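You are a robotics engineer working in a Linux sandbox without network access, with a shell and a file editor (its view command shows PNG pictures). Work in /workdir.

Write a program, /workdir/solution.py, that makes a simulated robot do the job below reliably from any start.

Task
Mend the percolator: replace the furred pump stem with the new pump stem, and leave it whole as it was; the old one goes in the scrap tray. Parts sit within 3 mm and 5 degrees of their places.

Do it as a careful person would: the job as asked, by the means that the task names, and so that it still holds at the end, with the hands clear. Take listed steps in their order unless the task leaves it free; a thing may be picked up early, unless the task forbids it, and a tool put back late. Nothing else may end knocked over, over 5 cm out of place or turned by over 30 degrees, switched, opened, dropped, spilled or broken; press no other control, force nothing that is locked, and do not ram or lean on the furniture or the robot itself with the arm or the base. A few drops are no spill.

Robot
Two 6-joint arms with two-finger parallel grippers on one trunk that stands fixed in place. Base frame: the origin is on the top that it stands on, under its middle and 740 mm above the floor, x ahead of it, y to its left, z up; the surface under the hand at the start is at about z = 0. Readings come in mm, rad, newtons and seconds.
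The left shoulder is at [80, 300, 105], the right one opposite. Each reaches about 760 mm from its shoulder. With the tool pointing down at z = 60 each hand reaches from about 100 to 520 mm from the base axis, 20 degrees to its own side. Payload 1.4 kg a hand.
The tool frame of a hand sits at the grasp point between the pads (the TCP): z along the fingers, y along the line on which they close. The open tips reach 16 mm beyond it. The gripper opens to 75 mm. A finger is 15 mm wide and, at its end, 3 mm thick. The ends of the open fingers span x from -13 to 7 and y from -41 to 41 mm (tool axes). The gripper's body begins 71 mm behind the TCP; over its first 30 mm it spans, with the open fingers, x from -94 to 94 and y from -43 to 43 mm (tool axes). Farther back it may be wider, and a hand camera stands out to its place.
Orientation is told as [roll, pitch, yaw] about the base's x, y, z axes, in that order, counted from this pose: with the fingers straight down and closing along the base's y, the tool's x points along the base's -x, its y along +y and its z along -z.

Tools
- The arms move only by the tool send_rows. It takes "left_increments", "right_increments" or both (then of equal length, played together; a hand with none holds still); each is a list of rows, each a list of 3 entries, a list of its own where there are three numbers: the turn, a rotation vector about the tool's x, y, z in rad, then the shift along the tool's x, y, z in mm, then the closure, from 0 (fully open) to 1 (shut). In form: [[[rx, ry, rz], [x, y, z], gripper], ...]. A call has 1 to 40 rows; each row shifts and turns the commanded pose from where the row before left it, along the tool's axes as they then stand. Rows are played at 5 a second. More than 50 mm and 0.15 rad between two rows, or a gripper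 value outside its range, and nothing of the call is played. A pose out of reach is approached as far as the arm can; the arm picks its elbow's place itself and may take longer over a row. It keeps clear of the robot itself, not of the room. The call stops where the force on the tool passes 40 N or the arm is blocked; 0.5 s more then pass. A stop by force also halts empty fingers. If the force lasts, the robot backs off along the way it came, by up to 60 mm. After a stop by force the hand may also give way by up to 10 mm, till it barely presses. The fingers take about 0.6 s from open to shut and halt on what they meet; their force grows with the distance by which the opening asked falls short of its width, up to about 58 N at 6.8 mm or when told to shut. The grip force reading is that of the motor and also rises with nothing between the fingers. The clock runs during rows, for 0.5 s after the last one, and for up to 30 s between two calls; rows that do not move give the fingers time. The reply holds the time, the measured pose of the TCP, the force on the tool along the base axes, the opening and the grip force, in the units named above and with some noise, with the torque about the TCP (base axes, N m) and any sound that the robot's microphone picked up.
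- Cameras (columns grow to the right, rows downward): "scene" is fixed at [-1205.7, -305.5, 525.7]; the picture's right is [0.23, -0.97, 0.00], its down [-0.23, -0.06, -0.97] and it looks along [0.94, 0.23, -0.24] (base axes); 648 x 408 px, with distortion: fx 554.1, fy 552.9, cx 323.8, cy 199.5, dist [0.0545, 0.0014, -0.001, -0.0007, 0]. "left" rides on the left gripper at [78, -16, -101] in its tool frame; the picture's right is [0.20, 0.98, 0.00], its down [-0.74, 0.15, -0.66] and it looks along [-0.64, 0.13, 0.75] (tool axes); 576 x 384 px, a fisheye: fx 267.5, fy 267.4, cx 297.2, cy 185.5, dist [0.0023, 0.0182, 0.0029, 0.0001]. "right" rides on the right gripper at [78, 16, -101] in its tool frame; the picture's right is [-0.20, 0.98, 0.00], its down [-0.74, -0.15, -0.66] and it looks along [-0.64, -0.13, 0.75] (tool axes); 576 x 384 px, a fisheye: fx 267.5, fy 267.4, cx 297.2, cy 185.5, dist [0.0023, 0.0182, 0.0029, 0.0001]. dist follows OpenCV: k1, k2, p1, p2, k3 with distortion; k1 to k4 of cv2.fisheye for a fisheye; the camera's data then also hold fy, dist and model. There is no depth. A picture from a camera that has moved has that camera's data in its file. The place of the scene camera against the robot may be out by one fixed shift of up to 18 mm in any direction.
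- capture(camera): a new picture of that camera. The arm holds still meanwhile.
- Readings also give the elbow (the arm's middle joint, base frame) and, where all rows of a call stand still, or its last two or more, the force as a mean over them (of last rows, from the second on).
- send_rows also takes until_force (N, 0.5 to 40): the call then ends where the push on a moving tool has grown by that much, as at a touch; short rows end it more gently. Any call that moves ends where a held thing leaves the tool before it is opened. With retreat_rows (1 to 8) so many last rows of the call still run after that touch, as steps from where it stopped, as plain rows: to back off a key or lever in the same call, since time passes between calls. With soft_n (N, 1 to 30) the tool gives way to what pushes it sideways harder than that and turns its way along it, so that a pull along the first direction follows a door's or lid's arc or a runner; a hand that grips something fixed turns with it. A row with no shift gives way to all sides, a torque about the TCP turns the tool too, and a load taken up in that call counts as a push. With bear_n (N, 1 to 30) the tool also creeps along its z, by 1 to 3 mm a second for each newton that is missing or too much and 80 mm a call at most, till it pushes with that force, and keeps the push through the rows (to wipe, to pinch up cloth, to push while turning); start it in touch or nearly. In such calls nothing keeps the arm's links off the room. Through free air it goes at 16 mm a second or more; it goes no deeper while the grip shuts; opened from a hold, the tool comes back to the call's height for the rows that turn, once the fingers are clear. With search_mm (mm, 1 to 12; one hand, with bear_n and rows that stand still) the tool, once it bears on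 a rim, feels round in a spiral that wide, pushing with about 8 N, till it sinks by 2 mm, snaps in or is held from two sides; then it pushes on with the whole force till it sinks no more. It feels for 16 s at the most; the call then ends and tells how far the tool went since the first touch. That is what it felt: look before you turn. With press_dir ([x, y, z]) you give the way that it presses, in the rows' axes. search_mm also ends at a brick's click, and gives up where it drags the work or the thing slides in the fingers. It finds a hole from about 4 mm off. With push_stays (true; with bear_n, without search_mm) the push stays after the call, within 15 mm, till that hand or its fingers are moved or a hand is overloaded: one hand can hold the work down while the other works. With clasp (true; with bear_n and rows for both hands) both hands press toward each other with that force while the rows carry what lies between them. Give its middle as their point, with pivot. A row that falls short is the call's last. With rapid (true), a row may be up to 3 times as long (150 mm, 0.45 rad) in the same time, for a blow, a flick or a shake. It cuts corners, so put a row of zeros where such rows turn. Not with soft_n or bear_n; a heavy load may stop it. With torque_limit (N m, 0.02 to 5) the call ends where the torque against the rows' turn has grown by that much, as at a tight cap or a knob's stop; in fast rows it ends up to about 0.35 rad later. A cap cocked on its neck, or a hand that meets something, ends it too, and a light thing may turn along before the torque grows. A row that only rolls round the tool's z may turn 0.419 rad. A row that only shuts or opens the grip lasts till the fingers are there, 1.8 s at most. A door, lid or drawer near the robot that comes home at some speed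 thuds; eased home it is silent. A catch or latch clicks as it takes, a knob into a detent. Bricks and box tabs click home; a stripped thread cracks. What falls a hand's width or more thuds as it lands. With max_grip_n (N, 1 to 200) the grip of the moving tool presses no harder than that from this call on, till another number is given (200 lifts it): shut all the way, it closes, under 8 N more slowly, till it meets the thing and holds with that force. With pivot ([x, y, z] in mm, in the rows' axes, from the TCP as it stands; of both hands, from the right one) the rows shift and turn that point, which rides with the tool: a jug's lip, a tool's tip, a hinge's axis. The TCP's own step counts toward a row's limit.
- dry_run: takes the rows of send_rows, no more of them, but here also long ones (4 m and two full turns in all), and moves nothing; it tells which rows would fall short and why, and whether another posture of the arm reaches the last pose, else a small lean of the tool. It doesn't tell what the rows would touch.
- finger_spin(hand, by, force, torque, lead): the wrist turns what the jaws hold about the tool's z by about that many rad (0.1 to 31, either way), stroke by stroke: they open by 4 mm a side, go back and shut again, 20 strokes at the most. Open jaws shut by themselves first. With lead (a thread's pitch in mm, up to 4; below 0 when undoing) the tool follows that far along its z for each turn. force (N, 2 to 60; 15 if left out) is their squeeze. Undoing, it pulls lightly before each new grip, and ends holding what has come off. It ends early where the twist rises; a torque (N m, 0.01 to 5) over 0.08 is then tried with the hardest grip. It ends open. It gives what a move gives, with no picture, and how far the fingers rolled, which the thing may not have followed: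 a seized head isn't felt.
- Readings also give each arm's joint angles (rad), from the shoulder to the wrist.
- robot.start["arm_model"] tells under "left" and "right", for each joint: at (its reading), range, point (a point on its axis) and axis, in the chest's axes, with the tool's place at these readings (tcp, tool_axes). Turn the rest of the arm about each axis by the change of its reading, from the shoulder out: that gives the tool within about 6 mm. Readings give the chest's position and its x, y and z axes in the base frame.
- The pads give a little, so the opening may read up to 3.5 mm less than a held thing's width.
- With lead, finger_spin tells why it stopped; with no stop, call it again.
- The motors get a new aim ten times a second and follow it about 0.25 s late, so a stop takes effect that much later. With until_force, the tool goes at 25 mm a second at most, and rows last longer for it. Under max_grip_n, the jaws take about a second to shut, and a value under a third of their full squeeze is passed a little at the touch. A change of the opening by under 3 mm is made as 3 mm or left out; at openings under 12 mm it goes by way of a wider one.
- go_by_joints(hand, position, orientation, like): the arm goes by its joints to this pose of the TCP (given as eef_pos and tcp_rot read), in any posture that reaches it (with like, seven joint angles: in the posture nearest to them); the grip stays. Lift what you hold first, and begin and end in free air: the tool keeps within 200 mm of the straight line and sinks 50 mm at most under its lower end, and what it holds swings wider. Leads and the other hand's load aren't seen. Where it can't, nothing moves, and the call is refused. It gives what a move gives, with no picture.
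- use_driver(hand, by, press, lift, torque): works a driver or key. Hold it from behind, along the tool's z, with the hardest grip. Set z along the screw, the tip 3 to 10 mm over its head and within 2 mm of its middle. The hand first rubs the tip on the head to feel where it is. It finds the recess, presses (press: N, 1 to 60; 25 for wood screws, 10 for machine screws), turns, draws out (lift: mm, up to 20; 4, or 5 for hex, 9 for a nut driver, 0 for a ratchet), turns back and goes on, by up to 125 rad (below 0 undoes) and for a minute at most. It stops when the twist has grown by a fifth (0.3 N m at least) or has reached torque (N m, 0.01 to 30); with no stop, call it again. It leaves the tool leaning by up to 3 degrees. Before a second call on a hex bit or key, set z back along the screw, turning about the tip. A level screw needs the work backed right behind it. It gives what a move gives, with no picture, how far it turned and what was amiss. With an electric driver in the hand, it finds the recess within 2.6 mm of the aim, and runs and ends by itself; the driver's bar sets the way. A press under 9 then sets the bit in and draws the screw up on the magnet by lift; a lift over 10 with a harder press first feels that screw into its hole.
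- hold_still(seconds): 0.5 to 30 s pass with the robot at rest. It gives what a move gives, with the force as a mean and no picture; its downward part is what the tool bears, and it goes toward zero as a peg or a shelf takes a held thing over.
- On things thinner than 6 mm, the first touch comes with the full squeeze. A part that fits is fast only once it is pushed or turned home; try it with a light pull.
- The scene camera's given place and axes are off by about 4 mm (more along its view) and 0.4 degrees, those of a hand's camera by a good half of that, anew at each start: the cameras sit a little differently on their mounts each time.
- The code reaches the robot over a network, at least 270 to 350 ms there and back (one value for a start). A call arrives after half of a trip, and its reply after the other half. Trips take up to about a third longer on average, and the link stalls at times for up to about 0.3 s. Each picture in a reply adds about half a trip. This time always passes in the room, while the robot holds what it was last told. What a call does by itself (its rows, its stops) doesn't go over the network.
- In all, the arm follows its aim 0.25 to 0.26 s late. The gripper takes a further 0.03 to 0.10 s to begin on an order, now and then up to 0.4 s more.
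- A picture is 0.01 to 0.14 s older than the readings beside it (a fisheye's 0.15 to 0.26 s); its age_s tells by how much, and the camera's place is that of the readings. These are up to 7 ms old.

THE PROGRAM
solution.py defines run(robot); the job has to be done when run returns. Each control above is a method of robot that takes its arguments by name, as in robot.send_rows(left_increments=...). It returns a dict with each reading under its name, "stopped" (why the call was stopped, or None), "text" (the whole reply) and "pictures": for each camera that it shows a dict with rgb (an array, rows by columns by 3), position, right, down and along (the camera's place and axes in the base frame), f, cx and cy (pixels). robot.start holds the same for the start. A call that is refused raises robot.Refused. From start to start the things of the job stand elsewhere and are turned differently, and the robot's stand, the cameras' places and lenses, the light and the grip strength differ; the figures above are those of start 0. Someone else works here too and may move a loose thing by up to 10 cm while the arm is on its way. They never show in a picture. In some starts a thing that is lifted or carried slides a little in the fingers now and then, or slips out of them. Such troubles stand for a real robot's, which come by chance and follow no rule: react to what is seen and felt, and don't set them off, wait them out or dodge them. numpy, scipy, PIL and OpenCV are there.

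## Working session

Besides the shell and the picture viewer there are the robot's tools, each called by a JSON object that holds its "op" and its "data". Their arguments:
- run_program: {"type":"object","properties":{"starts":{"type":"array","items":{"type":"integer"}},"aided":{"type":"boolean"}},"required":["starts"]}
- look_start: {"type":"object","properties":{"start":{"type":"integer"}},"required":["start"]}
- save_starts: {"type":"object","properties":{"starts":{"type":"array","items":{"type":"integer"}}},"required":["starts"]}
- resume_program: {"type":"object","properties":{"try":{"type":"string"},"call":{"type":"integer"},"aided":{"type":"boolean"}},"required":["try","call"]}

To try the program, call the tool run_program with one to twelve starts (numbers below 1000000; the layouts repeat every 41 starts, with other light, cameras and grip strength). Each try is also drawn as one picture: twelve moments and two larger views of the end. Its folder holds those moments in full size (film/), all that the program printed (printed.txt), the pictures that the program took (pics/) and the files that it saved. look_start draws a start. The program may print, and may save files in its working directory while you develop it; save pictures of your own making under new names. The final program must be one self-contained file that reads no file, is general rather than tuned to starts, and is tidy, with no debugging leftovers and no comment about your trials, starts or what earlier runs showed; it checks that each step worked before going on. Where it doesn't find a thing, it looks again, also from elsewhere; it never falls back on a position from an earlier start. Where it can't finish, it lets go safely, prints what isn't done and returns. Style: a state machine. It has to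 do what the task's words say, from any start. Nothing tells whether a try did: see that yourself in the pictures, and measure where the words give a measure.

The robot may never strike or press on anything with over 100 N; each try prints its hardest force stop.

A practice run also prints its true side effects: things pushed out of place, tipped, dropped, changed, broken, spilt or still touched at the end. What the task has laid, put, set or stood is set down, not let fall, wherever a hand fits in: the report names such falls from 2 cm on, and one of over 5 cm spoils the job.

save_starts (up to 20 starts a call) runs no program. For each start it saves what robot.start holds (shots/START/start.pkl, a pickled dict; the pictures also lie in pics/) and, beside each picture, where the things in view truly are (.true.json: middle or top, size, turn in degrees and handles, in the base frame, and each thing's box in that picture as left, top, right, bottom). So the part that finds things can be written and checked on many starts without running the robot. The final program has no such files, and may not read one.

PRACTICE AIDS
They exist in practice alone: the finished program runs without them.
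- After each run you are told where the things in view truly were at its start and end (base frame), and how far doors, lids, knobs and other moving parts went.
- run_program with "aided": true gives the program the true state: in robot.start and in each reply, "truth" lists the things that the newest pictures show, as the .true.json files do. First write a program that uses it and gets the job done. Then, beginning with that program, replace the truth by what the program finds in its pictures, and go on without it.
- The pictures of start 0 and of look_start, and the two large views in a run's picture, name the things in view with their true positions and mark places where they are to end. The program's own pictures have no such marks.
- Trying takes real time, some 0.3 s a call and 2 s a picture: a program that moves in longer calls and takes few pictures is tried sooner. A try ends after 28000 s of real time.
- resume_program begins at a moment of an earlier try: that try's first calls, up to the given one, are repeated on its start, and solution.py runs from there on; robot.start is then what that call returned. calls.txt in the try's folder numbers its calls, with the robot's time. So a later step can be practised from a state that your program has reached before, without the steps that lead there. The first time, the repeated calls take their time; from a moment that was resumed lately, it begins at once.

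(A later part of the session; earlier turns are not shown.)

```bash
cd /workdir && cat src/40_room.py src/45_search.py
```

```text
def surface_points(profile, spacing=6.0):
    """Points on the surface that a line of (radius, height) corners sweeps round the z axis."""
    points = []
    for a, b in zip(profile, profile[1:]):
        for r, z in np.linspace(a, b, int(np.hypot(b[0] - a[0], b[1] - a[1]) / spacing) + 2):
            angles = np.linspace(0, 2 * np.pi, int(2 * np.pi * r / spacing) + 1, endpoint=False)
            points.append(np.stack([r * np.cos(angles), r * np.sin(angles), np.full(len(angles), z)], axis=1))
    return np.concatenate(points)


def arm_balls(arm, q, width):
    """Middles (for each row of joint angles) and radii of balls that cover an arm, the fingers first."""
    p, R, joints, _ = arm.chain.frames(q)
    fingers = [FINGER_BALLS * [1, side, 1, 1] + [0, side * width / 2, 0, 0] for side in (-1, 1)]
    hand = np.concatenate(fingers + [HAND_BALLS])
    shares = np.linspace(0, 1, 7)[:, None]
    links = [joints[:, j, None] + shares * (joints[:, j + 1] - joints[:, j])[:, None] for j in (1, 2)]
    middles = np.concatenate([p[:, None] + hand[:, :3] @ R.transpose(0, 2, 1), joints[:, 4:5], *links], axis=1)
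    return middles + arm.chain.shift, np.concatenate([hand[:, 3], np.full(15, 38.0)])


class Space:
    """Tells how freely an arm, and what it holds, passes between the things round it."""

    WIDE = 25.0  # mm of clearance that need no bettering

    def __init__(self, arm, width, other, other_pose, points, near=(), held=None):
        """points are obstacles; near are those that the fingers and the held thing may touch."""
        self.arm, self.width, self.held = arm, width, held
        self.far_tree = cKDTree(points)
        self.near_tree = cKDTree(near) if len(near) else None
        q = other.chain.solve([other_pose])[0]
        middles, self.other_radii = arm_balls(other, q + other.chain.slack(q), other.width)
        self.other_middles = middles[0]
        self.other_radii[-14:-7] += 25  # the robot keeps wide of an upper arm

    def margins(self, poses):
        """The clearance in mm and the room of the joints in rad at each pose."""
        chain = self.arm.chain
        q, room = chain.solve(poses)
        middles, radii = arm_balls(self.arm, q + chain.slack(q), self.width)
        body = np.arange(len(radii)) >= 2 * len(FINGER_BALLS)
        clear = self.gaps(self.far_tree, middles, radii)
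        clear = np.minimum(clear, (middles[:, body, 2] - radii[body]).min(axis=1))
        if self.near_tree is not None:
            clear = np.minimum(clear, self.gaps(self.near_tree, middles[:, body], radii[body]))
        camera = 2 * len(FINGER_BALLS) + len(HAND_BALLS) - 1
        own = np.linalg.norm(middles[:, camera, None] - middles[:, -14:], axis=2).min(axis=1) - radii[camera] - 38
        clear = np.minimum(clear, own + 6)
        if self.held is not None:
            points = np.array([pose.to_world(self.held) for pose in poses])
            clear = np.minimum(clear, self.gaps(self.far_tree, points, np.zeros(len(self.held))))
            clear = np.minimum(clear, points[..., 2].min(axis=1))
            middles = np.concatenate([middles, points[:, ::4]], axis=1)
            radii = np.concatenate([radii, np.full(len(self.held[::4]), 5.0)])
        apart = np.linalg.norm(middles[:, :, None] - self.other_middles, axis=3) - radii[:, None] - self.other_radii
        return np.minimum(clear, apart.min(axis=(1, 2)) - 8), room

    @staticmethod
    def gaps(tree, middles, radii):
        return (np.minimum(tree.query(middles, distance_upper_bound=80)[0], 80) - radii).min(axis=1)

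    def ease(self, choices):
        """For each list of poses, the least clearance, lessened where a joint is near its end."""
        clear, room = self.margins([pose for poses in choices for pose in poses])
        ease = np.minimum(np.minimum(clear, self.WIDE), np.where(room > 0.03, room * 150, -50))
        return np.array([part.min() for part in np.split(ease, np.cumsum([len(c) for c in choices])[:-1])])

    def arc(self, a, b):
        """Poses from a to b, swinging round the arm's base."""
        base = self.arm.base
        angles = [self.arm.outward(a.p), self.arm.outward(b.p)]
        ends = [Pose(turn([0, 0, -angle]) @ (end.p - base), turn([0, 0, -angle]) @ end.R)
                for angle, end in zip(angles, (a, b))]
        way = length(ends[1].p - ends[0].p) + abs(angles[1] - angles[0]) * max(ends[0].p[0], ends[1].p[0])
        count = int(max(1, np.ceil(way / 22), np.ceil(a.angle_to(b) / 0.1)))
        return [Pose(base, turn([0, 0, angles[0] + share * (angles[1] - angles[0])])) * ends[0].towards(ends[1], share)
                for share in np.arange(1, count) / count] + [b]

    def detours(self, start, goal):
        """Corners of ways from start to goal. A part that is carried upright stays so."""
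        yield [goal]
        steady = self.held is not None and max(start.R[2, 0], goal.R[2, 0]) < -0.01
        lowest = max(start.p[2], goal.p[2])
        for z in [lowest] + [z for z in range(80, 380, 30) if z > lowest + 10]:
            tops = [Pose(at_height(end.p, z), end.R) for end in (start, goal)]
            yield [*tops, goal]
            yield [Pose(at_height(start.p, z), start.R if steady else goal.R), goal]
            for radius in (190, 250, 320, 400):
                moved = []
                for top in tops:
                    angle = self.arm.outward(top.p)
                    swing = bearing(-top.R[:, 0] * [1, 1, 0] + top.R[:, 2] * [1, 1, 0])
                    axes = turn([0, 0, angle - swing]) @ top.R if steady else pointing(angle, max(20, z / 8))
                    moved.append(Pose(at_height(self.arm.base + radius * heading(angle), z), axes))
                yield [*moved, goal]
                yield [tops[0], *moved, tops[1], goal]
                yield [tops[0].towards(start, 0.6), *moved, tops[1].towards(goal, 0.6), goal]

    def route(self, start, goal, shunned=None):
        """Poses along the shortest way that is clear, or else along the clearest, or None.

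        If it can, the way doesn't lead over the point shunned.
        """
        def way_length(corners):
            return sum(length(b.p - a.p) + 40 * a.angle_to(b) for a, b in zip([start] + corners, corners))

        at_ends = np.minimum(self.margins([start, goal])[0], self.WIDE) - 2
        best, best_lack = None, np.inf
        for corners in sorted(self.detours(start, goal), key=way_length):
            poses = [pose for a, b in zip([start] + corners, corners) for pose in self.arc(a, b)]
            clear, room = self.margins(poses)
            places = np.array([pose.p for pose in poses])
            from_ends = np.linalg.norm(places[:, None] - [start.p, goal.p], axis=2)
            wanted = np.minimum((at_ends + 0.15 * from_ends).min(axis=1), self.WIDE - 3)
            lack = np.max(wanted - clear)
            if shunned is not None:
                off = np.linalg.norm(np.vstack([places, [start.p, goal.p]])[:, :2] - shunned[:2], axis=1)
                lack = max(lack, 0.12 * (min(115, *off[-2:] - 5) - off.min()))
            if room.min() > 0.02 and np.all(clear > np.minimum(wanted, 6)) and lack < best_lack:
                best, best_lack = poses, lack
                if lack <= 0:
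                    break
        return best


def box_points(pose, size, spacing=10.0):
    """Points on the top of a box that stands at pose."""
    x, y = np.meshgrid(span(size[0] / 2, spacing), span(size[1] / 2, spacing))
    return pose.to_world(np.stack([x.ravel(), y.ravel(), np.full(x.size, size[2])], axis=1))
class Chart:
    """A square grid on the table."""

    def __init__(self, centre, reach, cell):
        self.cell = cell
        x, y = np.meshgrid(centre[0] + span(reach, cell), centre[1] + span(reach, cell), indexing="ij")
        self.points = np.stack([x, y, 0 * x], axis=-1)

    def cell_of(self, points):
        """The indices of the cells under the points."""
        cells = np.round((points - self.points[0, 0])[..., :2] / self.cell).astype(int)
        return tuple(np.moveaxis(np.clip(cells, 0, len(self.points) - 1), -1, 0))

    def stencil(self, reach):
        """Offsets of the cells round a cell."""
        return np.meshgrid(span(reach, self.cell), span(reach, self.cell), indexing="ij")

    def peaks(self, score, count, apart):
        """The places with the highest scores, at least so many mm apart."""
        score, places = score.copy(), []
        for _ in range(count):
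            places.append(self.points[np.unravel_index(np.argmax(score), score.shape)])
            score[np.linalg.norm(self.points - places[-1], axis=-1) < apart] = -np.inf
        return places


def spread_over(values, stencil):
    """For each cell, the sum of the values round it, weighted by the stencil."""
    return cv2.filter2D(values.astype(np.float32), -1, stencil.astype(np.float32), borderType=cv2.BORDER_CONSTANT)


def ring_evidence(chart, picture, screens, radius, z):
    """For each cell, how much of a level ring round it shows as an edge, and how much is in view."""
    pixels = picture.project(chart.points + z * UP)
    xx, xy, yy, _ = np.moveaxis(sample(picture.slopes, pixels), -1, 0)
    u, v = np.gradient(pixels, axis=(0, 1))

    def product(a, b):
        return (a[..., 0] * b[..., 0] * xx + a[..., 1] * b[..., 1] * yy
                + (a[..., 0] * b[..., 1] + a[..., 1] * b[..., 0]) * xy)

    uu, uv, vv = product(u, u), product(u, v), product(v, v)
    sharpness = np.abs(u[..., 0] * v[..., 1] - u[..., 1] * v[..., 0]) / chart.cell ** 2
    usable = in_view(chart.points + z * UP, picture, screens) * np.minimum(sharpness / 0.25, 1)
    strength = np.sqrt(xx + yy)
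    weight = usable * strength / (strength + 4) / (uu + vv + 1e-6)
    x, y = chart.stencil(radius + 5)
    ring = np.exp(-0.5 * ((np.hypot(x, y) - radius) / 1.5) ** 2)
    ring, angle = ring / ring.sum(), 2 * np.arctan2(y, x)
    edge = spread_over(weight * (uu - vv), ring * np.cos(angle)) + spread_over(weight * 2 * uv, ring * np.sin(angle))
    return cv2.dilate(edge, np.ones((3, 3), np.uint8)), spread_over(usable, ring)


def best_views(shape, pose, pictures, screens, count):
    """The pictures that show most of a shape's edges, and from nearest."""
    worth = np.array([len(visible_edges(shape, pose, picture, screens)[0]) ** 2 / length(picture.camera.p - pose.p)
                      for picture in pictures])
    return [pictures[i] for i in np.argsort(-worth)[:count] if worth[i] > 0.4 * worth.max()]


def search_standing(shape, heights, centre, reach, pictures, screens=(), taken=()):
    """Seeks a shape that stands at one of the heights within reach of centre, clear of the (shape, pose) taken.

    Returns its pose, the share of its edges that the pictures show, and a worth by which finds compare.
    """
    def free(points):
        gaps = [np.linalg.norm(points[..., :2] - pose.p[:2], axis=-1) - other.radius for other, pose in taken]
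        return np.min([np.inf + points[..., 0], *gaps], axis=0) > shape.radius - 15

    chart = Chart(centre, reach, 2.0)
    radius, height = shape.rings[0]
    found = [(upright(at_height(centre, heights[0])), 0.0, 0.0)]
    for z in heights:
        edge, seen = np.sum([ring_evidence(chart, picture, screens, radius, z + height) for picture in pictures], axis=0)
        for place in [centre, *chart.peaks(np.where(free(chart.points), edge / (seen + 0.5), -1), 6, 12)]:
            guess = upright(at_height(place, z))
            views = best_views(shape, guess, pictures, screens, 3)
            fits = [fit_standing(shape, guess, [picture], screens, height=2.6) for picture in views]
            if fits and free(fits[0][0].p):
                share = np.mean([share for _, share in fits])
                worth = np.mean([likeness(shape, [pose], [picture], screens)[0] for (pose, _), picture in zip(fits, views)])
                found.append((upright(np.median([pose.p for pose, _ in fits], axis=0)), share, share * worth))
    return max(found, key=lambda fit: fit[2])


def like_table(hues, table_hue):
    return np.linalg.norm(hues - table_hue, axis=-1) < max(0.1, 0.55 * length(table_hue))


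def detail_over(chart, z, free, picture, screens):
    """For each cell, how much detail shows at height z over it, how unlike the table it looks, and if it is in view."""
    points = chart.points + z * UP
    pixels = picture.project(points)
    xx, _, yy, _ = np.moveaxis(sample(picture.slopes, pixels), -1, 0)
    shown = ndimage.binary_erosion(in_view(points, picture, screens), iterations=3)
    hues = sample(picture.hues, pixels)
    odd = ~like_table(hues, np.median(hues[shown & free], axis=0) if np.any(shown & free) else np.zeros(2))
    detail = shown * (xx + yy) / (xx + yy + 25)
    return detail, np.maximum(detail, shown * odd), shown


def search_spring(chart, free, picture, screens):
    """Seeks the spring on the free cells, as a speck on the table. Returns its pose and how sure that is."""
    detail, odd, shown = detail_over(chart, SPRING.radius, free, picture, screens)
    off = np.hypot(*chart.stencil(32))
    within, around = off < 10, np.abs(off - 25) < 7
    score = free * (spread_over(detail, within) / within.sum()
                    - 1.5 * spread_over(odd + 0.1 * ~shown, around) / around.sum())
    fits = []
    for place in chart.peaks(score, 3, 20):
        pose, share = fit_spring(place, [picture], screens)
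        fits.append((pose, (share + 0.25) * min(score[chart.cell_of(place)] / 0.5, 1)))
    return max(fits, key=lambda fit: fit[1] * likeness(SPRING, [fit[0]], [picture], screens)[0])


def search_toppled(chart, free, picture, screens):
    """Seeks a stem that lies on the free cells, as a streak on the table. Returns its pose and how sure that is."""
    rod = STEM.lying(np.zeros(3), 0).to_world(np.arange(30, 131, 20)[:, None] * UP)
    layers = [ndimage.gaussian_filter(np.dstack(detail_over(chart, z, free, picture, screens)[:2]), (1, 1, 0))
              for z in rod[:, 2]]
    yaws, scores = np.radians(np.arange(0, 360, 3)), []
    for yaw in yaws:
        contrasts = []
        for layer, along in zip(layers, rod[:, 0]):
            steps = np.array([[along, side, 0] for side in (0, 15, -15)]) @ turn([0, 0, yaw]).T / chart.cell
            on, left, right = (np.roll(layer, -step[:2], (0, 1)) for step in np.round(steps).astype(int))
            contrasts.append(on[..., 0] - np.maximum(left, right)[..., 1])
        scores.append(free * np.mean(contrasts, axis=0))
    scores, fits = np.array(scores), []
    for _ in range(4):
        i, *cell = best = np.unravel_index(np.argmax(scores), scores.shape)
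        place = chart.points[tuple(cell)]
        pose, share = fit_lying(STEM, STEM.lying(place, yaws[i]), [picture], screens)
        fits.append((pose, share * min(scores[best] / 0.35, 1)))
        scores[(np.abs(wrap(yaws - yaws[i])) < 0.3)[:, None, None] & (np.linalg.norm(chart.points - place, axis=-1) < 30)] = -1
    return max(fits, key=lambda fit: fit[1])


def sighting_error(shape, pose, pictures, screens):
    """How far from pose the pictures show a shape, or None where they don't show it well."""
    views = [picture for picture in best_views(shape, pose, pictures, screens, 5) if length(picture.camera.p - pose.p) < 450]
    fits = [fit_standing(shape, pose, [picture], screens, across=13, height=12) for picture in views]
    errors = [fit.p - pose.p for fit, share in fits if share > 0.62]
    return np.median(errors, axis=0) if errors else None


def find_handle(pot_pose, pictures, angles):
    """The one of these bearings at which the pot's dark handle stands out, and how dark it is there."""
    directions = np.array([heading(angle) for angle in angles])
    points = pot_pose.p + HANDLE[:, :1] * directions[:, None] + HANDLE[:, 1:] * UP
    total, count = np.zeros((2, len(angles)))
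    for picture in pictures:
        shown = in_view(points, picture, [(POT, pot_pose)])
        dark = np.clip((90 - sample(picture.tones, picture.project(points)).max(axis=-1)) / 25, 0, 1)
        total, count = total + np.sum(dark * shown, axis=1), count + shown.sum(axis=1)
    score = total / (count + len(HANDLE) / 2)
    top = score > 0.8 * score.max() - 1e-9
    best = angles[np.argmax(score)]
    off = wrap(angles - best)
    top &= np.abs(off) < 0.25
    return best + np.average(off[top], weights=score[top] + 1e-9), score.max()


def looks_red(points, picture):
    return sample(picture.hues, picture.project(points))[..., 0] > 0.55


def tray_shows(pose, picture, screens):
    """Whether the picture shows the middle of the tray's floor at this pose."""
    points = box_points(pose, (TRAY_SIZE[0] - 60, TRAY_SIZE[1] - 30, TRAY_FLOOR), 5.0)
    shown = in_view(points, picture, screens)
    return shown.mean() > 0.5 and looks_red(points[shown], picture).mean() > 0.85


def find_tray(centre, reach, pictures, screens):
    """The pose of the red tray, and the share of it that looks red."""
    chart = Chart(centre, reach + TRAY_SIZE[0] / 2, 4.0)
    red, seen = np.zeros((2,) + chart.points.shape[:2])
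    for picture in pictures:
        points = chart.points + TRAY_SIZE[2] / 2 * UP
        weight = in_view(points, picture, screens) * (400 / np.linalg.norm(points - picture.camera.p, axis=-1)) ** 3
        red, seen = red + weight * looks_red(points, picture), seen + weight
    votes = (2 * red - seen) / (seen + 0.02)
    x, y = chart.stencil(0.7 * TRAY_SIZE[0])
    found = []
    for angle in np.radians(np.arange(0, 180, 4)):
        along, across = x * np.cos(angle) + y * np.sin(angle), y * np.cos(angle) - x * np.sin(angle)
        outside = np.maximum(np.abs(along) - TRAY_SIZE[0] / 2, np.abs(across) - TRAY_SIZE[1] / 2)
        inside = outside < 0
        score = spread_over(votes, (inside - 1.0 * (outside < 25) * ~inside) / inside.sum())
        best = np.unravel_index(np.argmax(score), score.shape)
        found.append((score[best], Pose(chart.points[best], turn([0, 0, angle])), inside / inside.sum(), best))
    _, pose, inside, best = max(found, key=lambda fit: fit[0])
    return pose, float(spread_over(votes > 0, inside)[best])


def bare_table(chart, pictures, screens):
    """Which cells show the bare table, or lie under one of the screens."""
    points = chart.points.reshape(-1, 3)
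    hues, weights = [], []
    for picture in pictures:
        hues.append(sample(picture.hues, picture.project(points)))
        weights.append(in_view(points, picture, screens) * (400 / np.linalg.norm(points - picture.camera.p, axis=1)) ** 2)
    hues, weights = np.array(hues), np.array(weights)
    plain = np.zeros(weights.shape, bool)
    for arm in {picture.arm for picture in pictures}:
        own = np.array([picture.arm is arm for picture in pictures])
        plain[own] = like_table(hues[own], np.median(hues[own][weights[own] > 1], axis=0))
    bare = np.sum(plain * weights, axis=0) > 0.35 * weights.sum(axis=0) + 0.02
    for shape, pose in screens:
        bare |= np.linalg.norm(points - at_height(pose.p, 0), axis=1) < shape.radius + 12
    return bare.reshape(chart.points.shape[:2])


def feature_cloud(pictures, features):
    """Places of the features that are seen from well apart and lie in clusters."""
    view, track, rays = features
    origins = np.array([picture.camera.p for picture in pictures])[view]
    rays = (np.array([picture.camera.R for picture in pictures])[view] @ rays[:, :, None])[:, :, 0]
    points = triangulate(origins, rays, track)
    views = np.bincount(track)
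    error = np.bincount(track, np.linalg.norm(unit(points[track] - origins) - rays, axis=1)) / views
    mean_ray = np.stack([np.bincount(track, rays[:, i]) / views for i in range(3)], axis=1)
    points = points[(error < 0.005) & (np.linalg.norm(mean_ray, axis=1) < np.cos(0.06))]
    return points[cKDTree(points).query_ball_point(points, 45, return_length=True) >= 3]
```

```bash
cd /workdir && cat src/50_bench.py src/55_plan.py
```

```text
class Part:
    """A thing of the job, how the fingers take it, and where it was last seen.

    width: the fingers' opening on it; floor: how high over its base their tips come;
    pad: how far beyond the TCP its axis crosses the fingers; seat: how high over its host's base it belongs;
    waist: how far from its base it is taken when it lies on its side.
    """

    def __init__(self, name, shape, width=0.0, floor=0.0, pad=0.0, force=0.0, pitch=30.0, seat=0.0, waist=0.0):
        self.name, self.shape, self.seat, self.waist = name, shape, seat, waist
        self.width, self.floor, self.pad, self.force, self.pitch = width, floor, pad, force, pitch
        self.opening = width + 24
        self.sides = 12 if shape is SPRING else 2  # from how many the hand can come when it lies
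        self.surface = surface_points(shape.outline)
        self.host = None
        self.place = None
        self.shifted = False  # it was moved only to have it handier
        self.astray = False  # it may not be quite in its seat or place
        self.lost = False

    @property
    def pose(self):
        return self.place if self.host is None else self.host.pose * upright(self.seat * UP)

    @property
    def fallen(self):
        return self.host is None and abs(self.place.R[2, 2]) < 0.7

    @property
    def hosts(self):
        return [] if self.host is None else [self.host, *self.host.hosts]

    @property
    def root(self):
        return [self, *self.hosts][-1]

    def missed(self):
        """Notes that it wasn't met in its place; after the second time it counts as lost."""
        self.lost, self.astray = self.astray, True

    def footing(self, pose):
        """The point under its base that is as low as its lowest."""
        return at_height(pose.p, pose.to_world(self.surface)[:, 2].min())

    def grasp(self, base, yaw, pitch):
        """The tool's pose on this part where it stands at base."""
        axes = pointing(yaw, pitch)
        lowest = min((axes @ corner)[2] for corner in ([6, 0, 16], [-4, 0, 16]))
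        return Pose(base - at_height(axes @ [-1, 0, self.pad], lowest - self.floor), axes)


class Bench:
    """What is known of the things on the table, and the room between them."""

    def __init__(self, arms):
        self.arms = arms
        self.pot = Part("pot", POT)
        self.lid = Part("lid", LID, width=28.8, floor=24, pad=7, force=40, pitch=25, seat=119)
        self.spreader = Part("spreader plate", SPREADER, width=19.8, floor=3.5, pad=6, force=25, seat=111)
        self.basket = Part("basket", BASKET, width=12.6, floor=22, pad=8, force=30, seat=71)
        self.spring = Part("spring", SPRING, width=13.0, floor=2.5, pad=11, force=15, pitch=35, seat=55, waist=8)
        self.old, self.new = (Part(name, STEM, width=6.0, floor=106, pad=4, force=35, seat=4, waist=85)
                              for name in ("furred stem", "new stem"))
        self.parts = [self.pot, self.lid, self.spreader, self.basket, self.spring, self.old, self.new]
        self.lid.host = self.old.host = self.pot
        self.spreader.host = self.basket.host = self.spring.host = self.old
        self.assembly = [(self.spring, self.new), (self.new, self.pot), (self.basket, self.new),
                         (self.spreader, self.new), (self.lid, self.pot)]
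        self.handle_bearing = 0.0
        self.tray = None
        self.fixtures = np.concatenate([surface_points(POLE, 10.0)] + [
            box_points(upright(arm.base - [20, 0, 0]), BASE_PLATE) for arm in arms])
        self.chart = Chart([200, 0], 750, 8.0)
        self.free_radius = None

    def other(self, arm):
        return self.arms[self.arms[0] is arm]

    def with_riders(self, part):
        return [other for other in self.parts if other is part or part in other.hosts]

    def known(self, without=()):
        return [part for part in self.parts if part not in without and part.root.place is not None]

    def screens(self, without=()):
        return [(part.shape, part.pose) for part in self.known(without)]

    def top(self, part, without=()):
        """The height of a part with all that sits on it."""
        return max(rider.pose.p[2] + rider.shape.height for rider in self.with_riders(part) if rider not in without)

    def in_tray(self, part):
        return part.host is None and np.all(np.abs(self.tray.to_local(part.pose.p)[:2]) < np.array(TRAY_SIZE[:2]) / 2 - 25)

    def waiting(self):
        """The parts that have yet to go into their seats, each with its host."""
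        return [(part, host) for part, host in self.assembly if part.host is not host or part.astray]

    def undone(self):
        lines = [f"the {part.name} isn't seated on the {host.name}" for part, host in self.waiting()]
        return lines + ["the furred stem isn't in the scrap tray"] * (not self.in_tray(self.old))

    def bar_middles(self, line):
        """Points along the middle of the pot's handle or spout."""
        return self.pot.pose.p + line[:, :1] * heading(self.handle_bearing) + line[:, 1:] * UP

    def bar_points(self, line):
        return (self.bar_middles(line)[:, None] + 7.5 * np.vstack([np.eye(3), -np.eye(3)])).reshape(-1, 3)

    def points(self, parts, handle=True):
        clouds = [np.zeros((0, 3))] + [part.pose.to_world(part.surface) for part in parts]
        if self.pot in parts:
            clouds += [self.bar_points(SPOUT)] + [self.bar_points(HANDLE)] * handle
        return np.concatenate(clouds)

    def obstacles(self, without=(), handle=True):
        clouds = [self.fixtures, self.points(self.known(without), handle)]
        return np.concatenate(clouds + ([box_points(self.tray, TRAY_SIZE)] if self.tray else []))

    def space(self, arm, width=75.0, near=(), gone=(), held=None, other_pose=None):
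        """The room for an arm, whose fingers may touch the parts near; the parts gone are out of the way."""
        other = self.other(arm)
        near = [part for part in near if part not in gone]
        return Space(arm, width, other, other_pose or other.aim, self.obstacles([*near, *gone]), self.points(near), held)

    def map_table(self, pictures, cloud):
        """Notes where the table is bare. Where it isn't, all is taken to be as tall as the feature points near by."""
        bare = bare_table(self.chart, pictures, self.screens())
        bare |= ~ndimage.binary_opening(~bare, np.ones((3, 3)))
        self.free_radius = ndimage.distance_transform_edt(bare) * self.chart.cell
        known = self.obstacles()
        cloud = cloud[(cloud[:, 2] > 12) & (cloud[:, 2] < 300) & (cKDTree(known).query(cloud)[0] > 25)]
        cells = self.chart.points[::2, ::2][~bare[::2, ::2]]
        clouds = [self.fixtures, cloud]
        for cell in cells[cKDTree(known[:, :2]).query(cells[:, :2])[0] > 35]:
            apart = np.linalg.norm(cloud[:, :2] - cell[:2], axis=1)
            if np.sum(apart < 130) >= 4:
                top = np.percentile(cloud[apart < 220, 2], 95) + 45
                clouds.append(cell + np.arange(top, 0, -22)[:, None] * UP)
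        self.fixtures = np.concatenate(clouds)

    def free_spots(self, part, arm):
        """Places on the table in easy reach of the arm, where the part is in the way of nothing."""
        spots = np.array([arm.spot(angle, radius, 0) for angle in range(-60, 91, 8) for radius in (275, 310, 345, 380)])
        room = self.free_radius[self.chart.cell_of(spots)] - 10
        lanes = [other.pose.p + back * unit(arm.base - other.pose.p)
                 for other in self.known([part]) if other.host is None for back in range(0, 171, 10)]
        room = np.minimum(room, cKDTree(np.array(lanes)[:, :2]).query(spots[:, :2])[0] - 35)
        room = np.minimum(room, cKDTree(self.obstacles(self.with_riders(part))[:, :2]).query(spots[:, :2])[0] - 15)
        for other in self.known([part]):
            if other.fallen:
                room = np.minimum(room, np.linalg.norm(spots - other.pose.p, axis=1) - 170)
        return spots[room > part.shape.radius + 20]

    def open_table(self, chart, part):
        """Which cells of a chart are bare table, save for this part."""
        gaps = cKDTree(self.obstacles(self.with_riders(part))[:, :2]).query(chart.points[..., :2], distance_upper_bound=9)[0]
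        return (self.free_radius[self.chart.cell_of(chart.points)] > 0) & (gaps > 8)

    def taken(self, part):
        """Shapes and poses of the other things that stand on the table."""
        return [(other.shape, other.pose) for other in self.known([part]) if other.host is None and other.pose.p[2] < 15]

    def sight(self, part, centre, reach, picture):
        """The pose in which a picture shows a part standing or lying on the table near centre, or None."""
        screens, finds = self.screens(self.with_riders(part)), []
        if part.shape is not SPRING:
            finds.append(search_standing(part.shape, [0], centre, reach, [picture], screens, self.taken(part))[:2])
        if part.waist:
            chart = Chart(centre, reach + 80, 3.0)
            free = self.open_table(chart, part) & (np.linalg.norm(chart.points - at_height(centre, 0), axis=-1) < reach)
            screens += [(BEAD, upright(middle)) for middle in self.bar_middles(np.vstack([HANDLE, SPOUT]))]
            finds.append((search_spring if part.shape is SPRING else search_toppled)(chart, free, picture, screens))
        pose, share = max(finds, key=lambda find: find[1])
        return pose if share > FOUND + 0.05 else None

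    def block(self, spot):
        """Notes that something unseen is in the way at a spot on the table."""
        self.fixtures = np.concatenate([self.fixtures, surface_points([(20, 0), (20, 20)], 10.0) + spot])


def view_poses(space, point, near_pitch, screens):
    """Poses above all things from which the camera of the space's arm shows the point, the best first."""
    arm, poses, costs = space.arm, [], []
    for pitch, z, swing, ahead in itertools.product(range(0, 61, 10), (185, 215, 245), (0, -30, 30, -60, 60), (18, 11, 25)):
        yaw = arm.outward(point) + np.radians(swing)
        eye = pointing(yaw, pitch) @ arm.mount.p
        rise = z + eye[2] - point[2]
        if z > point[2] + 50:
            away = rise * np.tan(np.radians(pitch + ahead))
            poses.append(Pose(at_height(point - away * heading(yaw) - eye, z), pointing(yaw, pitch)))
            costs.append(0.04 * np.hypot(away, rise) + 0.1 * abs(swing) + 0.1 * abs(pitch - near_pitch)
                         + 1.5 * abs(ahead - 18) + 0.3 * max(point[2] + 75 - z, 0))
    ease = space.ease([[pose] for pose in poses])
    around = point + 25 * np.array([heading(angle) for angle in np.arange(6) * np.pi / 3])
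    screened = []
    for i in np.argsort(costs - ease):
        eye = (poses[i] * arm.mount).p
        if ease[i] > 8:
            hidden = max([shape.hides(at.to_local(around), at.to_local(eye)).sum() for shape, at in screens], default=0)
            if hidden < 2:
                yield poses[i]
            else:
                screened.append((hidden, len(screened), poses[i]))
    yield from (pose for _, _, pose in sorted(screened))
class Move:
    """An arm's errand: a part goes onto a host, or to a spot on the table or in the tray.

    The swings turn the hand from straight outward where it takes and gives the part.
    It keeps its pitch, unless a give_pitch is to right a fallen part.
    """

    def __init__(self, arm, part, pitch, take_swing, give_swing=0.0, host=None, spot=None, give_pitch=None):
        self.arm, self.part, self.host, self.spot = arm, part, host, spot
        self.pitch, self.take_swing, self.give_swing, self.give_pitch = pitch, take_swing, give_swing, give_pitch
        self.rights, self.fallen = give_pitch is not None, part.fallen
        self.brace = None  # where the other hand holds the pot meanwhile

    def grasp(self, pose):
        """The tool's pose on the part where it stands or lies at pose."""
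        part, base, yaw = self.part, pose.p, self.arm.outward(pose.p) + self.take_swing
        if self.rights:
            base = at_height(pose.to_world(part.waist * UP), 2.5 - part.floor)
            yaw += wrap(part.sides * (bearing(pose.R[:, 2]) - yaw)) / part.sides
        return part.grasp(base, yaw, self.pitch)

    def holding(self, grip, base):
        """The tool's pose that has the part, which is at grip in the tool frame, rest on the point base."""
        axes = pointing(self.arm.outward(base) + self.give_swing, self.give_pitch if self.rights else self.pitch)
        if not self.rights:
            axes = turn_between((axes @ grip.R)[:, 2], UP) @ axes
        return Pose(base - self.part.footing(Pose(np.zeros(3), axes) * grip), axes)

    @property
    def end(self):
        """Where the part's base is to come."""
        return self.spot if self.host is None else self.host.pose.p + self.part.seat * UP


class Planner:
    """Chooses the next move, and how to make it with the most room."""

    PITCHES = np.arange(10, 71, 5)
    SWINGS = np.radians([0, -15, 15, -30, 30, -45, 45, -60, 60])
    HANDY = 12.0
    MOST_TILT = 26.0  # degrees from which a part tips onto its base by itself

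    def __init__(self, bench):
        self.bench = bench
        self.least_ease = 6.0
        self.snags = []  # poses of the tool at which a step has failed

    def failures(self, point, axes=None):
        """How often a hand has failed over this point, or there with these axes."""
        return sum(length((snag.p - point)[:2]) < 40 and (axes is None or snag.angle_to(Pose(point, axes)) < 0.2)
                   for snag in self.snags)

    def lift(self, part, base, host):
        """How far a part at base has to rise to be clear of its host."""
        bench = self.bench
        if host is None:
            return 35.0
        return max(bench.top(host.root, bench.with_riders(part)) + 12 - base[2], 35.0)

    def ways(self, arm, part, base, host):
        """For each pitch, the merit of the best swing of a hand on the part at base, and that swing."""
        bench = self.bench
        near = [] if host is None else bench.with_riders(host.root)
        space = bench.space(arm, part.opening, near, bench.with_riders(part), other_pose=bench.other(arm).rest)
        lift = self.lift(part, base, host) * UP
        grasps = [part.grasp(base, arm.outward(base) + swing, pitch) for pitch in self.PITCHES for swing in self.SWINGS]
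        ease = space.ease([[grasp, grasp.shifted(lift / 2), grasp.shifted(1.1 * lift + 10 * UP)] for grasp in grasps])
        ease = ease.reshape(len(self.PITCHES), -1)
        usable = (ease > self.least_ease) & (self.PITCHES[:, None] <= (70 if host is None else 50))
        failures = np.reshape([self.failures(grasp.p, grasp.R) for grasp in grasps], ease.shape)
        merit = np.where(usable, ease - 8 * np.abs(self.SWINGS) - 6 * failures, -np.inf)
        return merit.max(axis=1) - 0.15 * np.abs(self.PITCHES - part.pitch), self.SWINGS[merit.argmax(axis=1)]

    def passable(self, move, held):
        """Whether there is a way for the hand with the part in it."""
        bench, arm, part = self.bench, move.arm, move.part
        grasp = move.grasp(part.pose)
        start = arm.aim if held else grasp.shifted(self.lift(part, part.pose.p, part.host) * UP)
        grip = grasp.inverse() * part.pose
        end = move.holding(grip, move.end + self.lift(part, move.end, move.host) * UP)
        space = bench.space(arm, part.width, gone=bench.with_riders(part), other_pose=bench.other(arm).rest,
                            held=grip.to_world(surface_points(part.shape.outline, 12.0)))
        return space.route(start, end) is not None

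    def best(self, moves, held=False):
        """The passable one of the (merit, move) pairs that has the most merit, or None."""
        ranked = sorted(moves, key=lambda entry: -entry[0])
        return next((move for merit, move in ranked if merit > -np.inf and self.passable(move, held)), None)

    def direct(self, part, host=None, spot=None):
        """The best move of a part onto its host or to a spot, or None."""
        base = spot if host is None else host.pose.p + part.seat * UP
        moves = []
        for arm in self.bench.arms:
            (take, take_swing), (give, give_swing) = (self.ways(arm, part, part.pose.p, part.host),
                                                      self.ways(arm, part, base, host))
            i = np.argmax(take + give)
            moves.append((take[i] + give[i], Move(arm, part, self.PITCHES[i], take_swing[i], give_swing[i], host, spot)))
        return self.best(moves)

    def handiness(self, arm, part, spots):
        """How easily the arm works on the part at each of these spots."""
        bench = self.bench
        holds = [(part, 0), (part, 40)] + [(bench.spring, 55), (bench.spring, 170)] * (part.shape is STEM)
        space = bench.space(arm, 75.0, gone=bench.with_riders(part), other_pose=bench.other(arm).rest)
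        return space.ease([[held.grasp(spot + z * UP, arm.outward(spot), held.pitch) for held, z in holds]
                           for spot in spots])

    def to_table(self, part, user, wish, carriers, taken=None):
        """The best move of a part to a spot near wish that is handy for the arm user, or None.

        taken is the move that the part is already held for.
        """
        bench, moves = self.bench, []
        spots = bench.free_spots(part, user)
        if not len(spots):
            return None
        handiness = self.handiness(user, part, spots) - 10 * np.array([self.failures(spot) for spot in spots])
        worth = handiness - 20 * (handiness < self.HANDY) - 0.04 * np.linalg.norm(spots - wish, axis=1)
        for arm in carriers:
            if taken is None:
                take, swings = self.ways(arm, part, part.pose.p, part.host)
            else:
                take, swings = np.where(self.PITCHES == taken.pitch, 0, -np.inf), 0 * self.PITCHES
            space = bench.space(arm, part.opening, gone=bench.with_riders(part), other_pose=bench.other(arm).rest)
            for i in np.argsort(-take)[:min(5, np.isfinite(take).sum())]:
                grasps = [part.grasp(spot, arm.outward(spot), self.PITCHES[i]) for spot in spots]
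                ease = space.ease([[grasp, grasp.shifted(50 * UP)] for grasp in grasps])
                merit = np.where(ease > self.least_ease, take[i] + ease + worth, -np.inf)
                moves.append((merit.max(), Move(arm, part, self.PITCHES[i], swings[i], spot=spots[merit.argmax()])))
        return self.best(moves, taken is not None)

    def righting(self, part):
        """A move that stands a fallen part up, or else lays it down where that is easier, or None."""
        bench, moves = self.bench, []
        for arm in bench.arms:
            space = bench.space(arm, part.opening, bench.with_riders(part), other_pose=bench.other(arm).rest)
            spots = bench.free_spots(part, arm)
            if not len(spots):
                continue
            spots = spots[np.argsort(0.03 * np.linalg.norm(spots - part.pose.p, axis=1) - self.handiness(arm, part, spots))[:8]]
            swings = bearing(part.pose.R[:, 2]) - arm.outward(part.pose.p) + np.arange(part.sides) * 2 * np.pi / part.sides
            for pitch, swing in itertools.product(range(-35, 46, 5), swings):
                grasp = Move(arm, part, pitch, swing, give_pitch=pitch).grasp(part.pose)
                grip = grasp.inverse() * part.pose
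                take = space.ease([[grasp, grasp.shifted(50 * UP)]])[0]
                for give_pitch in range(-35, 66, 5) if take > self.least_ease else ():
                    tilt = lean_of((pointing(0, give_pitch) @ grip.R)[:, 2])
                    tilt = min(tilt, 180 - tilt) if part.shape is SPRING else tilt
                    if tilt < self.MOST_TILT or give_pitch == pitch:
                        choices = [Move(arm, part, pitch, swing, np.radians(give_swing), spot=spot, give_pitch=give_pitch)
                                   for give_swing in (0, -90, 90) for spot in spots]
                        ends = [move.holding(grip, move.spot) for move in choices]
                        ease = space.ease([[end, end.shifted(45 * UP)] for end in ends])
                        sideways = [abs(np.cross(unit(end.p - arm.base), (end * grip).R[:, 2])[2]) for end in ends]
                        i = np.argmax(ease + 15 * np.array(sideways))
                        if ease[i] > self.least_ease:
                            moves.append((min(take, ease[i]) - 0.5 * tilt - 6 * self.failures(grasp.p, grasp.R), choices[i]))
        return self.best(moves)

    def making_room(self, part, users):
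        """A move that takes the nearest loose thing away from a fallen part."""
        apart, _, nearest = min((length((other.pose.p - part.pose.p)[:2]), other.name, other)
                                for other in self.bench.known([part, self.bench.pot]) if other.host is None)
        if apart > 200 or nearest.fallen:
            raise Trouble(f"there is no way to pick up the fallen {part.name}")
        return self.aside(nearest, users)

    def worker(self):
        """The arm that best reaches into the pot."""
        bench = self.bench
        base = bench.pot.pose.p + bench.old.seat * UP
        return max(bench.arms, key=lambda arm: self.ways(arm, bench.old, base, bench.pot)[0].max()
                   - 8 * np.dot(heading(bench.handle_bearing), unit(arm.base - base)))

    def aside(self, part, users, carriers=None, taken=None):
        """A move that puts a part on the table: stems towards the tray, the rest out of the way."""
        for user in users:
            wish = at_height(self.bench.tray.p, 0) if part.shape is STEM else user.spot(-40, 280, 0)
            move = self.to_table(part, user, wish, carriers or self.bench.arms, taken)
            if move is not None:
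                return move
        raise Trouble(f"there is no way to put the {part.name} aside")

    def again(self, move):
        """The move anew with its part in the hand: onto the host if that can still be reached, else aside."""
        merits, swings = self.ways(move.arm, move.part, move.end, move.host)
        same = self.PITCHES == move.pitch
        if merits[same] == -np.inf:
            return self.aside(move.part, [move.arm], [move.arm], move)
        move.give_swing = swings[same][0]
        return move

    def opening(self, users):
        """A move that takes the lid off, and leaves the other hand room on the handle."""
        bench = self.bench
        for arm in users:
            try:
                move = self.aside(bench.lid, users, [arm])
                move.brace = self.handle_grasp(bench.other(arm), move.grasp(bench.lid.pose))
                return move
            except Trouble:
                continue
        raise Trouble("there is no room for one hand on the lid and one on the handle")

    def next_move(self):
        """The next move of the job, or None when it is done."""
        bench = self.bench
        worker = self.worker()
        users = [worker, bench.other(worker)]
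        waiting = bench.waiting()
        for part in (bench.spring, bench.new, bench.old):
            if part.fallen:
                return self.righting(part) or self.making_room(part, users)
        if waiting and bench.lid.host is bench.pot:
            return self.opening(users)
        for part in (bench.spreader, bench.basket):
            if part.host is bench.old or part.host is bench.new and bench.new.astray:
                return self.aside(part, users)
        if bench.old.host is bench.pot:
            return self.aside(bench.old, users)
        for part, host in waiting:
            if part is bench.spring and host.host is bench.pot:
                return self.aside(host, users)
            if part is bench.spring:
                for stem in (part.root, host.root):
                    unhandy = not stem.shifted and self.handiness(worker, stem, [stem.pose.p]) < self.HANDY
                    if stem.shape is STEM and (unhandy or self.failures(stem.pose.p) > 1):
                        stem.shifted = True
                        return self.aside(stem, users)
            if part is bench.spring and part.host is None:
                return self.direct(part, host) or self.righting(part) or self.making_room(part, users)
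            return self.direct(part, host) or self.aside(part if part.root is bench.pot else part.root, users)
        if not bench.in_tray(bench.old):
            users.sort(key=lambda arm: length(arm.base - bench.tray.p))
            return self.direct(bench.old, spot=at_height(bench.tray.p, TRAY_FLOOR)) or self.aside(bench.old, users)
        return None

    def handle_grasp(self, arm, other_pose):
        """The arm's best pose on the pot's handle, while the other arm is at other_pose."""
        bench = self.bench
        other = bench.other(arm)
        space = Space(arm, HANDLE_OPENING, other, other_pose, bench.obstacles(handle=False), bench.bar_points(HANDLE))
        grasps, costs = [], []
        middles = bench.bar_middles(HANDLE)
        for middle, pitch, swing in itertools.product(middles[5:9], range(20, 71, 10), range(-90, 91, 15)):
            axes = pointing(bench.handle_bearing + np.pi + np.radians(swing), pitch)
            grasps.append(Pose(middle - 5 * axes[:, 2], axes))
            x, y, z = grasps[-1].to_local(middles).T
            askew = np.abs(y[(z < 22) & (x < 14) & (x > np.minimum(z, 0) - 20)]).max()
            costs.append(0.05 * abs(swing) + 0.05 * abs(pitch - 50) + 0.05 * abs(middle[2] - 80) + 1.5 * askew)
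        ease = space.ease([[grasp, grasp.shifted(-45 * grasp.R[:, 2])] for grasp in grasps])
        if ease.max() < 3:
            raise Trouble("there is no room for a hand on the pot's handle")
        return grasps[np.argmax(np.where(ease >= 3, ease - costs, -np.inf))]
```

```bash
cd /workdir && cat devjob.py; cat stub.sh build.py ed.py ov.sh lg.sh
```

```text
"""dev only: runs the Job with logs, picture dumps and checkpoints. conf.json: {"ck":path,"stop":n}"""
import harness,core,functools,sys,traceback
from harness import *
KEY={'pot':'percolator pot','lid':'percolator lid','spreader plate':'spreader','basket':'grounds','spring':'spring','furred stem':'furred','new stem':'new pump'}
W=None;J=None
def true_base(name):
    try: t=W.truth(KEY[name])
    except IndexError: return None
    p=np.array([*t['centre'][:2],t['foot_top_z'][0]],float)
    if name=='pot': p-=6*heading(np.radians(t['yaw']))
    return p
def nearest(shape,pose):
    c=[(n,true_base(n)) for n in KEY if {'pot':POT,'lid':LID,'spreader plate':SPREADER,'basket':BASKET,'spring':SPRING}.get(n,STEM) is shape]
    c=[(n,p) for n,p in c if p is not None]
    if not c: return '?',''
    n,p=min(c,key=lambda e:length(e[1]-pose.p)); return n,f"err {pose.p-p} tilt {W.truth(KEY[n])['tilt']}"
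SH={id(v):k for k,v in vars(core).items() if isinstance(v,Shape)}
depth=[0]
def spy(name):
    f=getattr(core,name)
    def g(shape,*a,**k):
        depth[0]+=1
        try: r=f(shape,*a,**k); shape=SPRING if name=='fit_spring' else shape
        finally: depth[0]-=1
        if not depth[0]:
            n,e=nearest(shape,r[0]); W.log(f'   {name[:8]} {SH[id(shape)]} {r[0].p} lean {np.degrees(r[0].R[:2,2])} q {r[1]:.2f} {e}')
            with open('fits.pkl','ab') as o: pickle.dump((W.last,name,SH[id(shape)],r[0],r[1]),o)
        return r
    setattr(core,name,g)
for n in('fit_standing','fit_held','search_standing','fit_spring','fit_lying'): spy(n)
_fh=core.find_handle
_cal=core.calibrate
def cal(chain,m,P,F):
    r=_cal(chain,m,P,F); W.log('   cal',len(F[0]),'%.2f'%r[1],np.degrees(chain.offsets),chain.shift); return r
core.calibrate=cal
def fh(*a):
    r=_fh(*a)
    try: W.log(f"   handle {np.degrees(r[0]):.1f} dark {r[1]:.2f} err {np.degrees(wrap(r[0]-np.radians(W.truth('percolator pot')['yaw']))):.1f}")
    except IndexError: pass
    return r
core.find_handle=fh
_look=Arm.look
def look(a):
    p=_look(a); W.last=W.n
    if J.pictures or a.chain.offsets.any(): dump(p,str(W.n))
    return p
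Arm.look=look
_play=Arm.play
def play(a,*x,**k):
    try: return _play(a,*x,**k)
    finally:
        e=np.degrees(a.command.angle_to(a.read_pose))
        if e>1.3 or length(a.lag)>6: W.log(f'   ?? command off {e:.1f} deg, lag {a.lag}')
Arm.play=play
_feel=Arm.feel
def feel(a,*x,**k):
    r=_feel(a,*x,**k)
    if r: W.log(f'   feel short {r:.1f}')
    return r
Arm.feel=feel
_sight=Bench.sight
def sight(B,part,c,reach,p):
    depth[0]+=1
    try: r=_sight(B,part,c,reach,p)
    finally: depth[0]-=1
    t=W.T and W.truth(KEY[part.name])
    W.log(f'   sight {part.name} reach {reach}',*(['-'] if r is None else [part.shape.middle(r),'yaw %.0f lean %.0f'%(np.degrees(bearing(r.R[:,2])),lean_of(r.R[:,2]))]),'| true',t and (t['centre'],t['tilt']))
    if r is not None:
        with open('fits.pkl','ab') as o: pickle.dump((W.last,'sight',SH[id(part.shape)],r,1),o)
    return r
Bench.sight=sight
_off=Job.off_stem
def off(J,stem):
    r=_off(J,stem); W.log('   OFF',stem.name,r); return r
Job.off_stem=off
class W0:
    def __init__(s,W): s.start=pickle.load(open('/workdir/shots/0/start.pkl','rb'))
def boot(robot,ck):
    global W,J
    W,(J,state)=restore(robot,'/workdir/'+ck)
    fresh=Bench(J.arms)
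    for k,v in Job(W0(W)).__dict__.items(): J.__dict__.setdefault(k,v)
    for p,f in zip(J.bench.parts,fresh.parts): p.__dict__.update({k:v for k,v in f.__dict__.items() if k not in('host','place','shifted','astray','lost') or k not in p.__dict__})
    if not hasattr(J.planner,'snags'): J.planner=Planner(J.bench)
    for a in J.arms: a.rest=a.posed(-52,300,220,25)
    if J.move is not None and not hasattr(J.move,'rights'): J.move.rights=False
    return W,J,state
def run(robot):
    global W,J
    conf=json.load(open('/workdir/conf.json'))
    if conf.get('ck'):
        W,J,state=boot(robot,conf['ck'])
        state=conf.get('state',state); exec(conf.get('do',''))
    else: W=Wrap(robot); J=Job(W); state='survey'
    count=[0]
    for name in STATES:
        def wrapped(self,f=getattr(Job,name),name=name):
            m=self.move
            if name=='locate' and not os.path.exists('p/sl0.pkl'):
                for a in self.arms:
                    for i,p in enumerate([p for p in self.pictures if p.arm is a][:10]): dump(p,f's{a.side[0]}{i}')
                P=self.pictures; self.pictures=[]; save(W,(self,name),f'{W.n}'); self.pictures=P
                if conf.get('stop',99)<0: return None
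            if name in('choose','align','recover'):
                if name=='choose':
                    self.pictures=[]; count[0]+=1
                save(W,(self,name),f'{W.n}'); W.pt()
                if count[0]>conf.get('stop',99): return None
            W.log(f'== {name} call {W.n}',*([m.arm.side,m.part.name,'->',m.host.name if m.host else m.spot,'pitch',m.pitch,getattr(m,'give_pitch',None) or '','swings',np.degrees([m.take_swing,m.give_swing])] if m and name in('approach','reach_handle') else []))
            if name=='seat':
                held=(m.arm.pose*self.grip).p; th=true_base(m.part.name); tt=true_base(m.host.name)
                if th is not None and tt is not None:
                    d=(held-th)-(self.target-tt); d=turn([0,0,-(m.arm.outward(self.target)+m.give_swing)])@d
                    W.log(f'   REL {m.part.name.split()[0]} out {d[0]:.1f} side {d[1]:.1f} pitch {m.pitch} nudge {self.nudges}')
            try: return f(self)
            except Exception as e: W.log('!! ',name,repr(e)); raise
        wrapped.__name__=name; setattr(Job,name,wrapped)
    try: J.run(getattr(J,state))
    except SystemExit: pass
    W.pt()
    if 'truth' in robot.start and conf.get('final',1):
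        W.log('END',W.n,W.t)
STATES=[n for n in 'survey level locate look_round choose reach_handle take_handle approach grasp lift set_down align find_host seek seat press_lid release check recover give_up finish'.split() if hasattr(Job,n)]
#!/bin/bash
# stub.sh module : dev stub as solution.py (after an import check)
cd /workdir; python build.py && printf "import sys; sys.path.insert(0,'/workdir')\nfrom $1 import run\n" > solution.py && (cd /tmp && python -c "import runpy; print('ok',runpy.run_path('/workdir/solution.py')['run'])")
import glob,sys
def source():
    return '\n\n'.join(open(f).read() for f in sorted(glob.glob('/workdir/src/*.py')))
def make(out='/workdir/core.py'): open(out,'w').write(source())
if __name__=='__main__': make(*sys.argv[1:])
def sub(f,a,b,n=1):
    f=f if '/' in f else __import__('glob').glob(f'/workdir/src/{f}*.py')[0]
    s=open(f).read(); assert s.count(a)>=1,(f,a); open(f,'w').write(s.replace(a,b,n))
def between(f,a,b,new):
    f=f if '/' in f else __import__('glob').glob(f'/workdir/src/{f}*.py')[0]
    s=open(f).read(); i=s.index(a); j=s.index(b,i) if b else len(s); open(f,'w').write(s[:i]+new+s[j:])
#!/bin/bash
grep -vE "^[0-9]+ (send|capture)|CHECKP|^   T |== (choose|grasp|lift|release|check|set_down)" runs/0$1/log.txt | sed 's/  */ /g' | cut -c1-${2:-150} | ${3:-cat}
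#!/bin/bash
# lg.sh RUN_startS fromcall tocall [width] [egrep -v pattern]
f=$(ls -d /workdir/runs/0*$1 | tail -1)/log.txt
awk -v a=${2:-0} -v b=${3:-99999} '/^[0-9]+ /{n=$1} n>=a&&n<=b' $f | grep -Ev "capture|CHECKP|${5:-   T }" | sed "s/{'until_force': /uf/;s/{'max_grip_n': /mg/;s/}//;s/ send / /;s/ t [0-9.]* / /;s/stopped in row/row/;s/(left hand): //;s/(right hand): //;s/, /,/g" | cut -c1-${4:-170}
```

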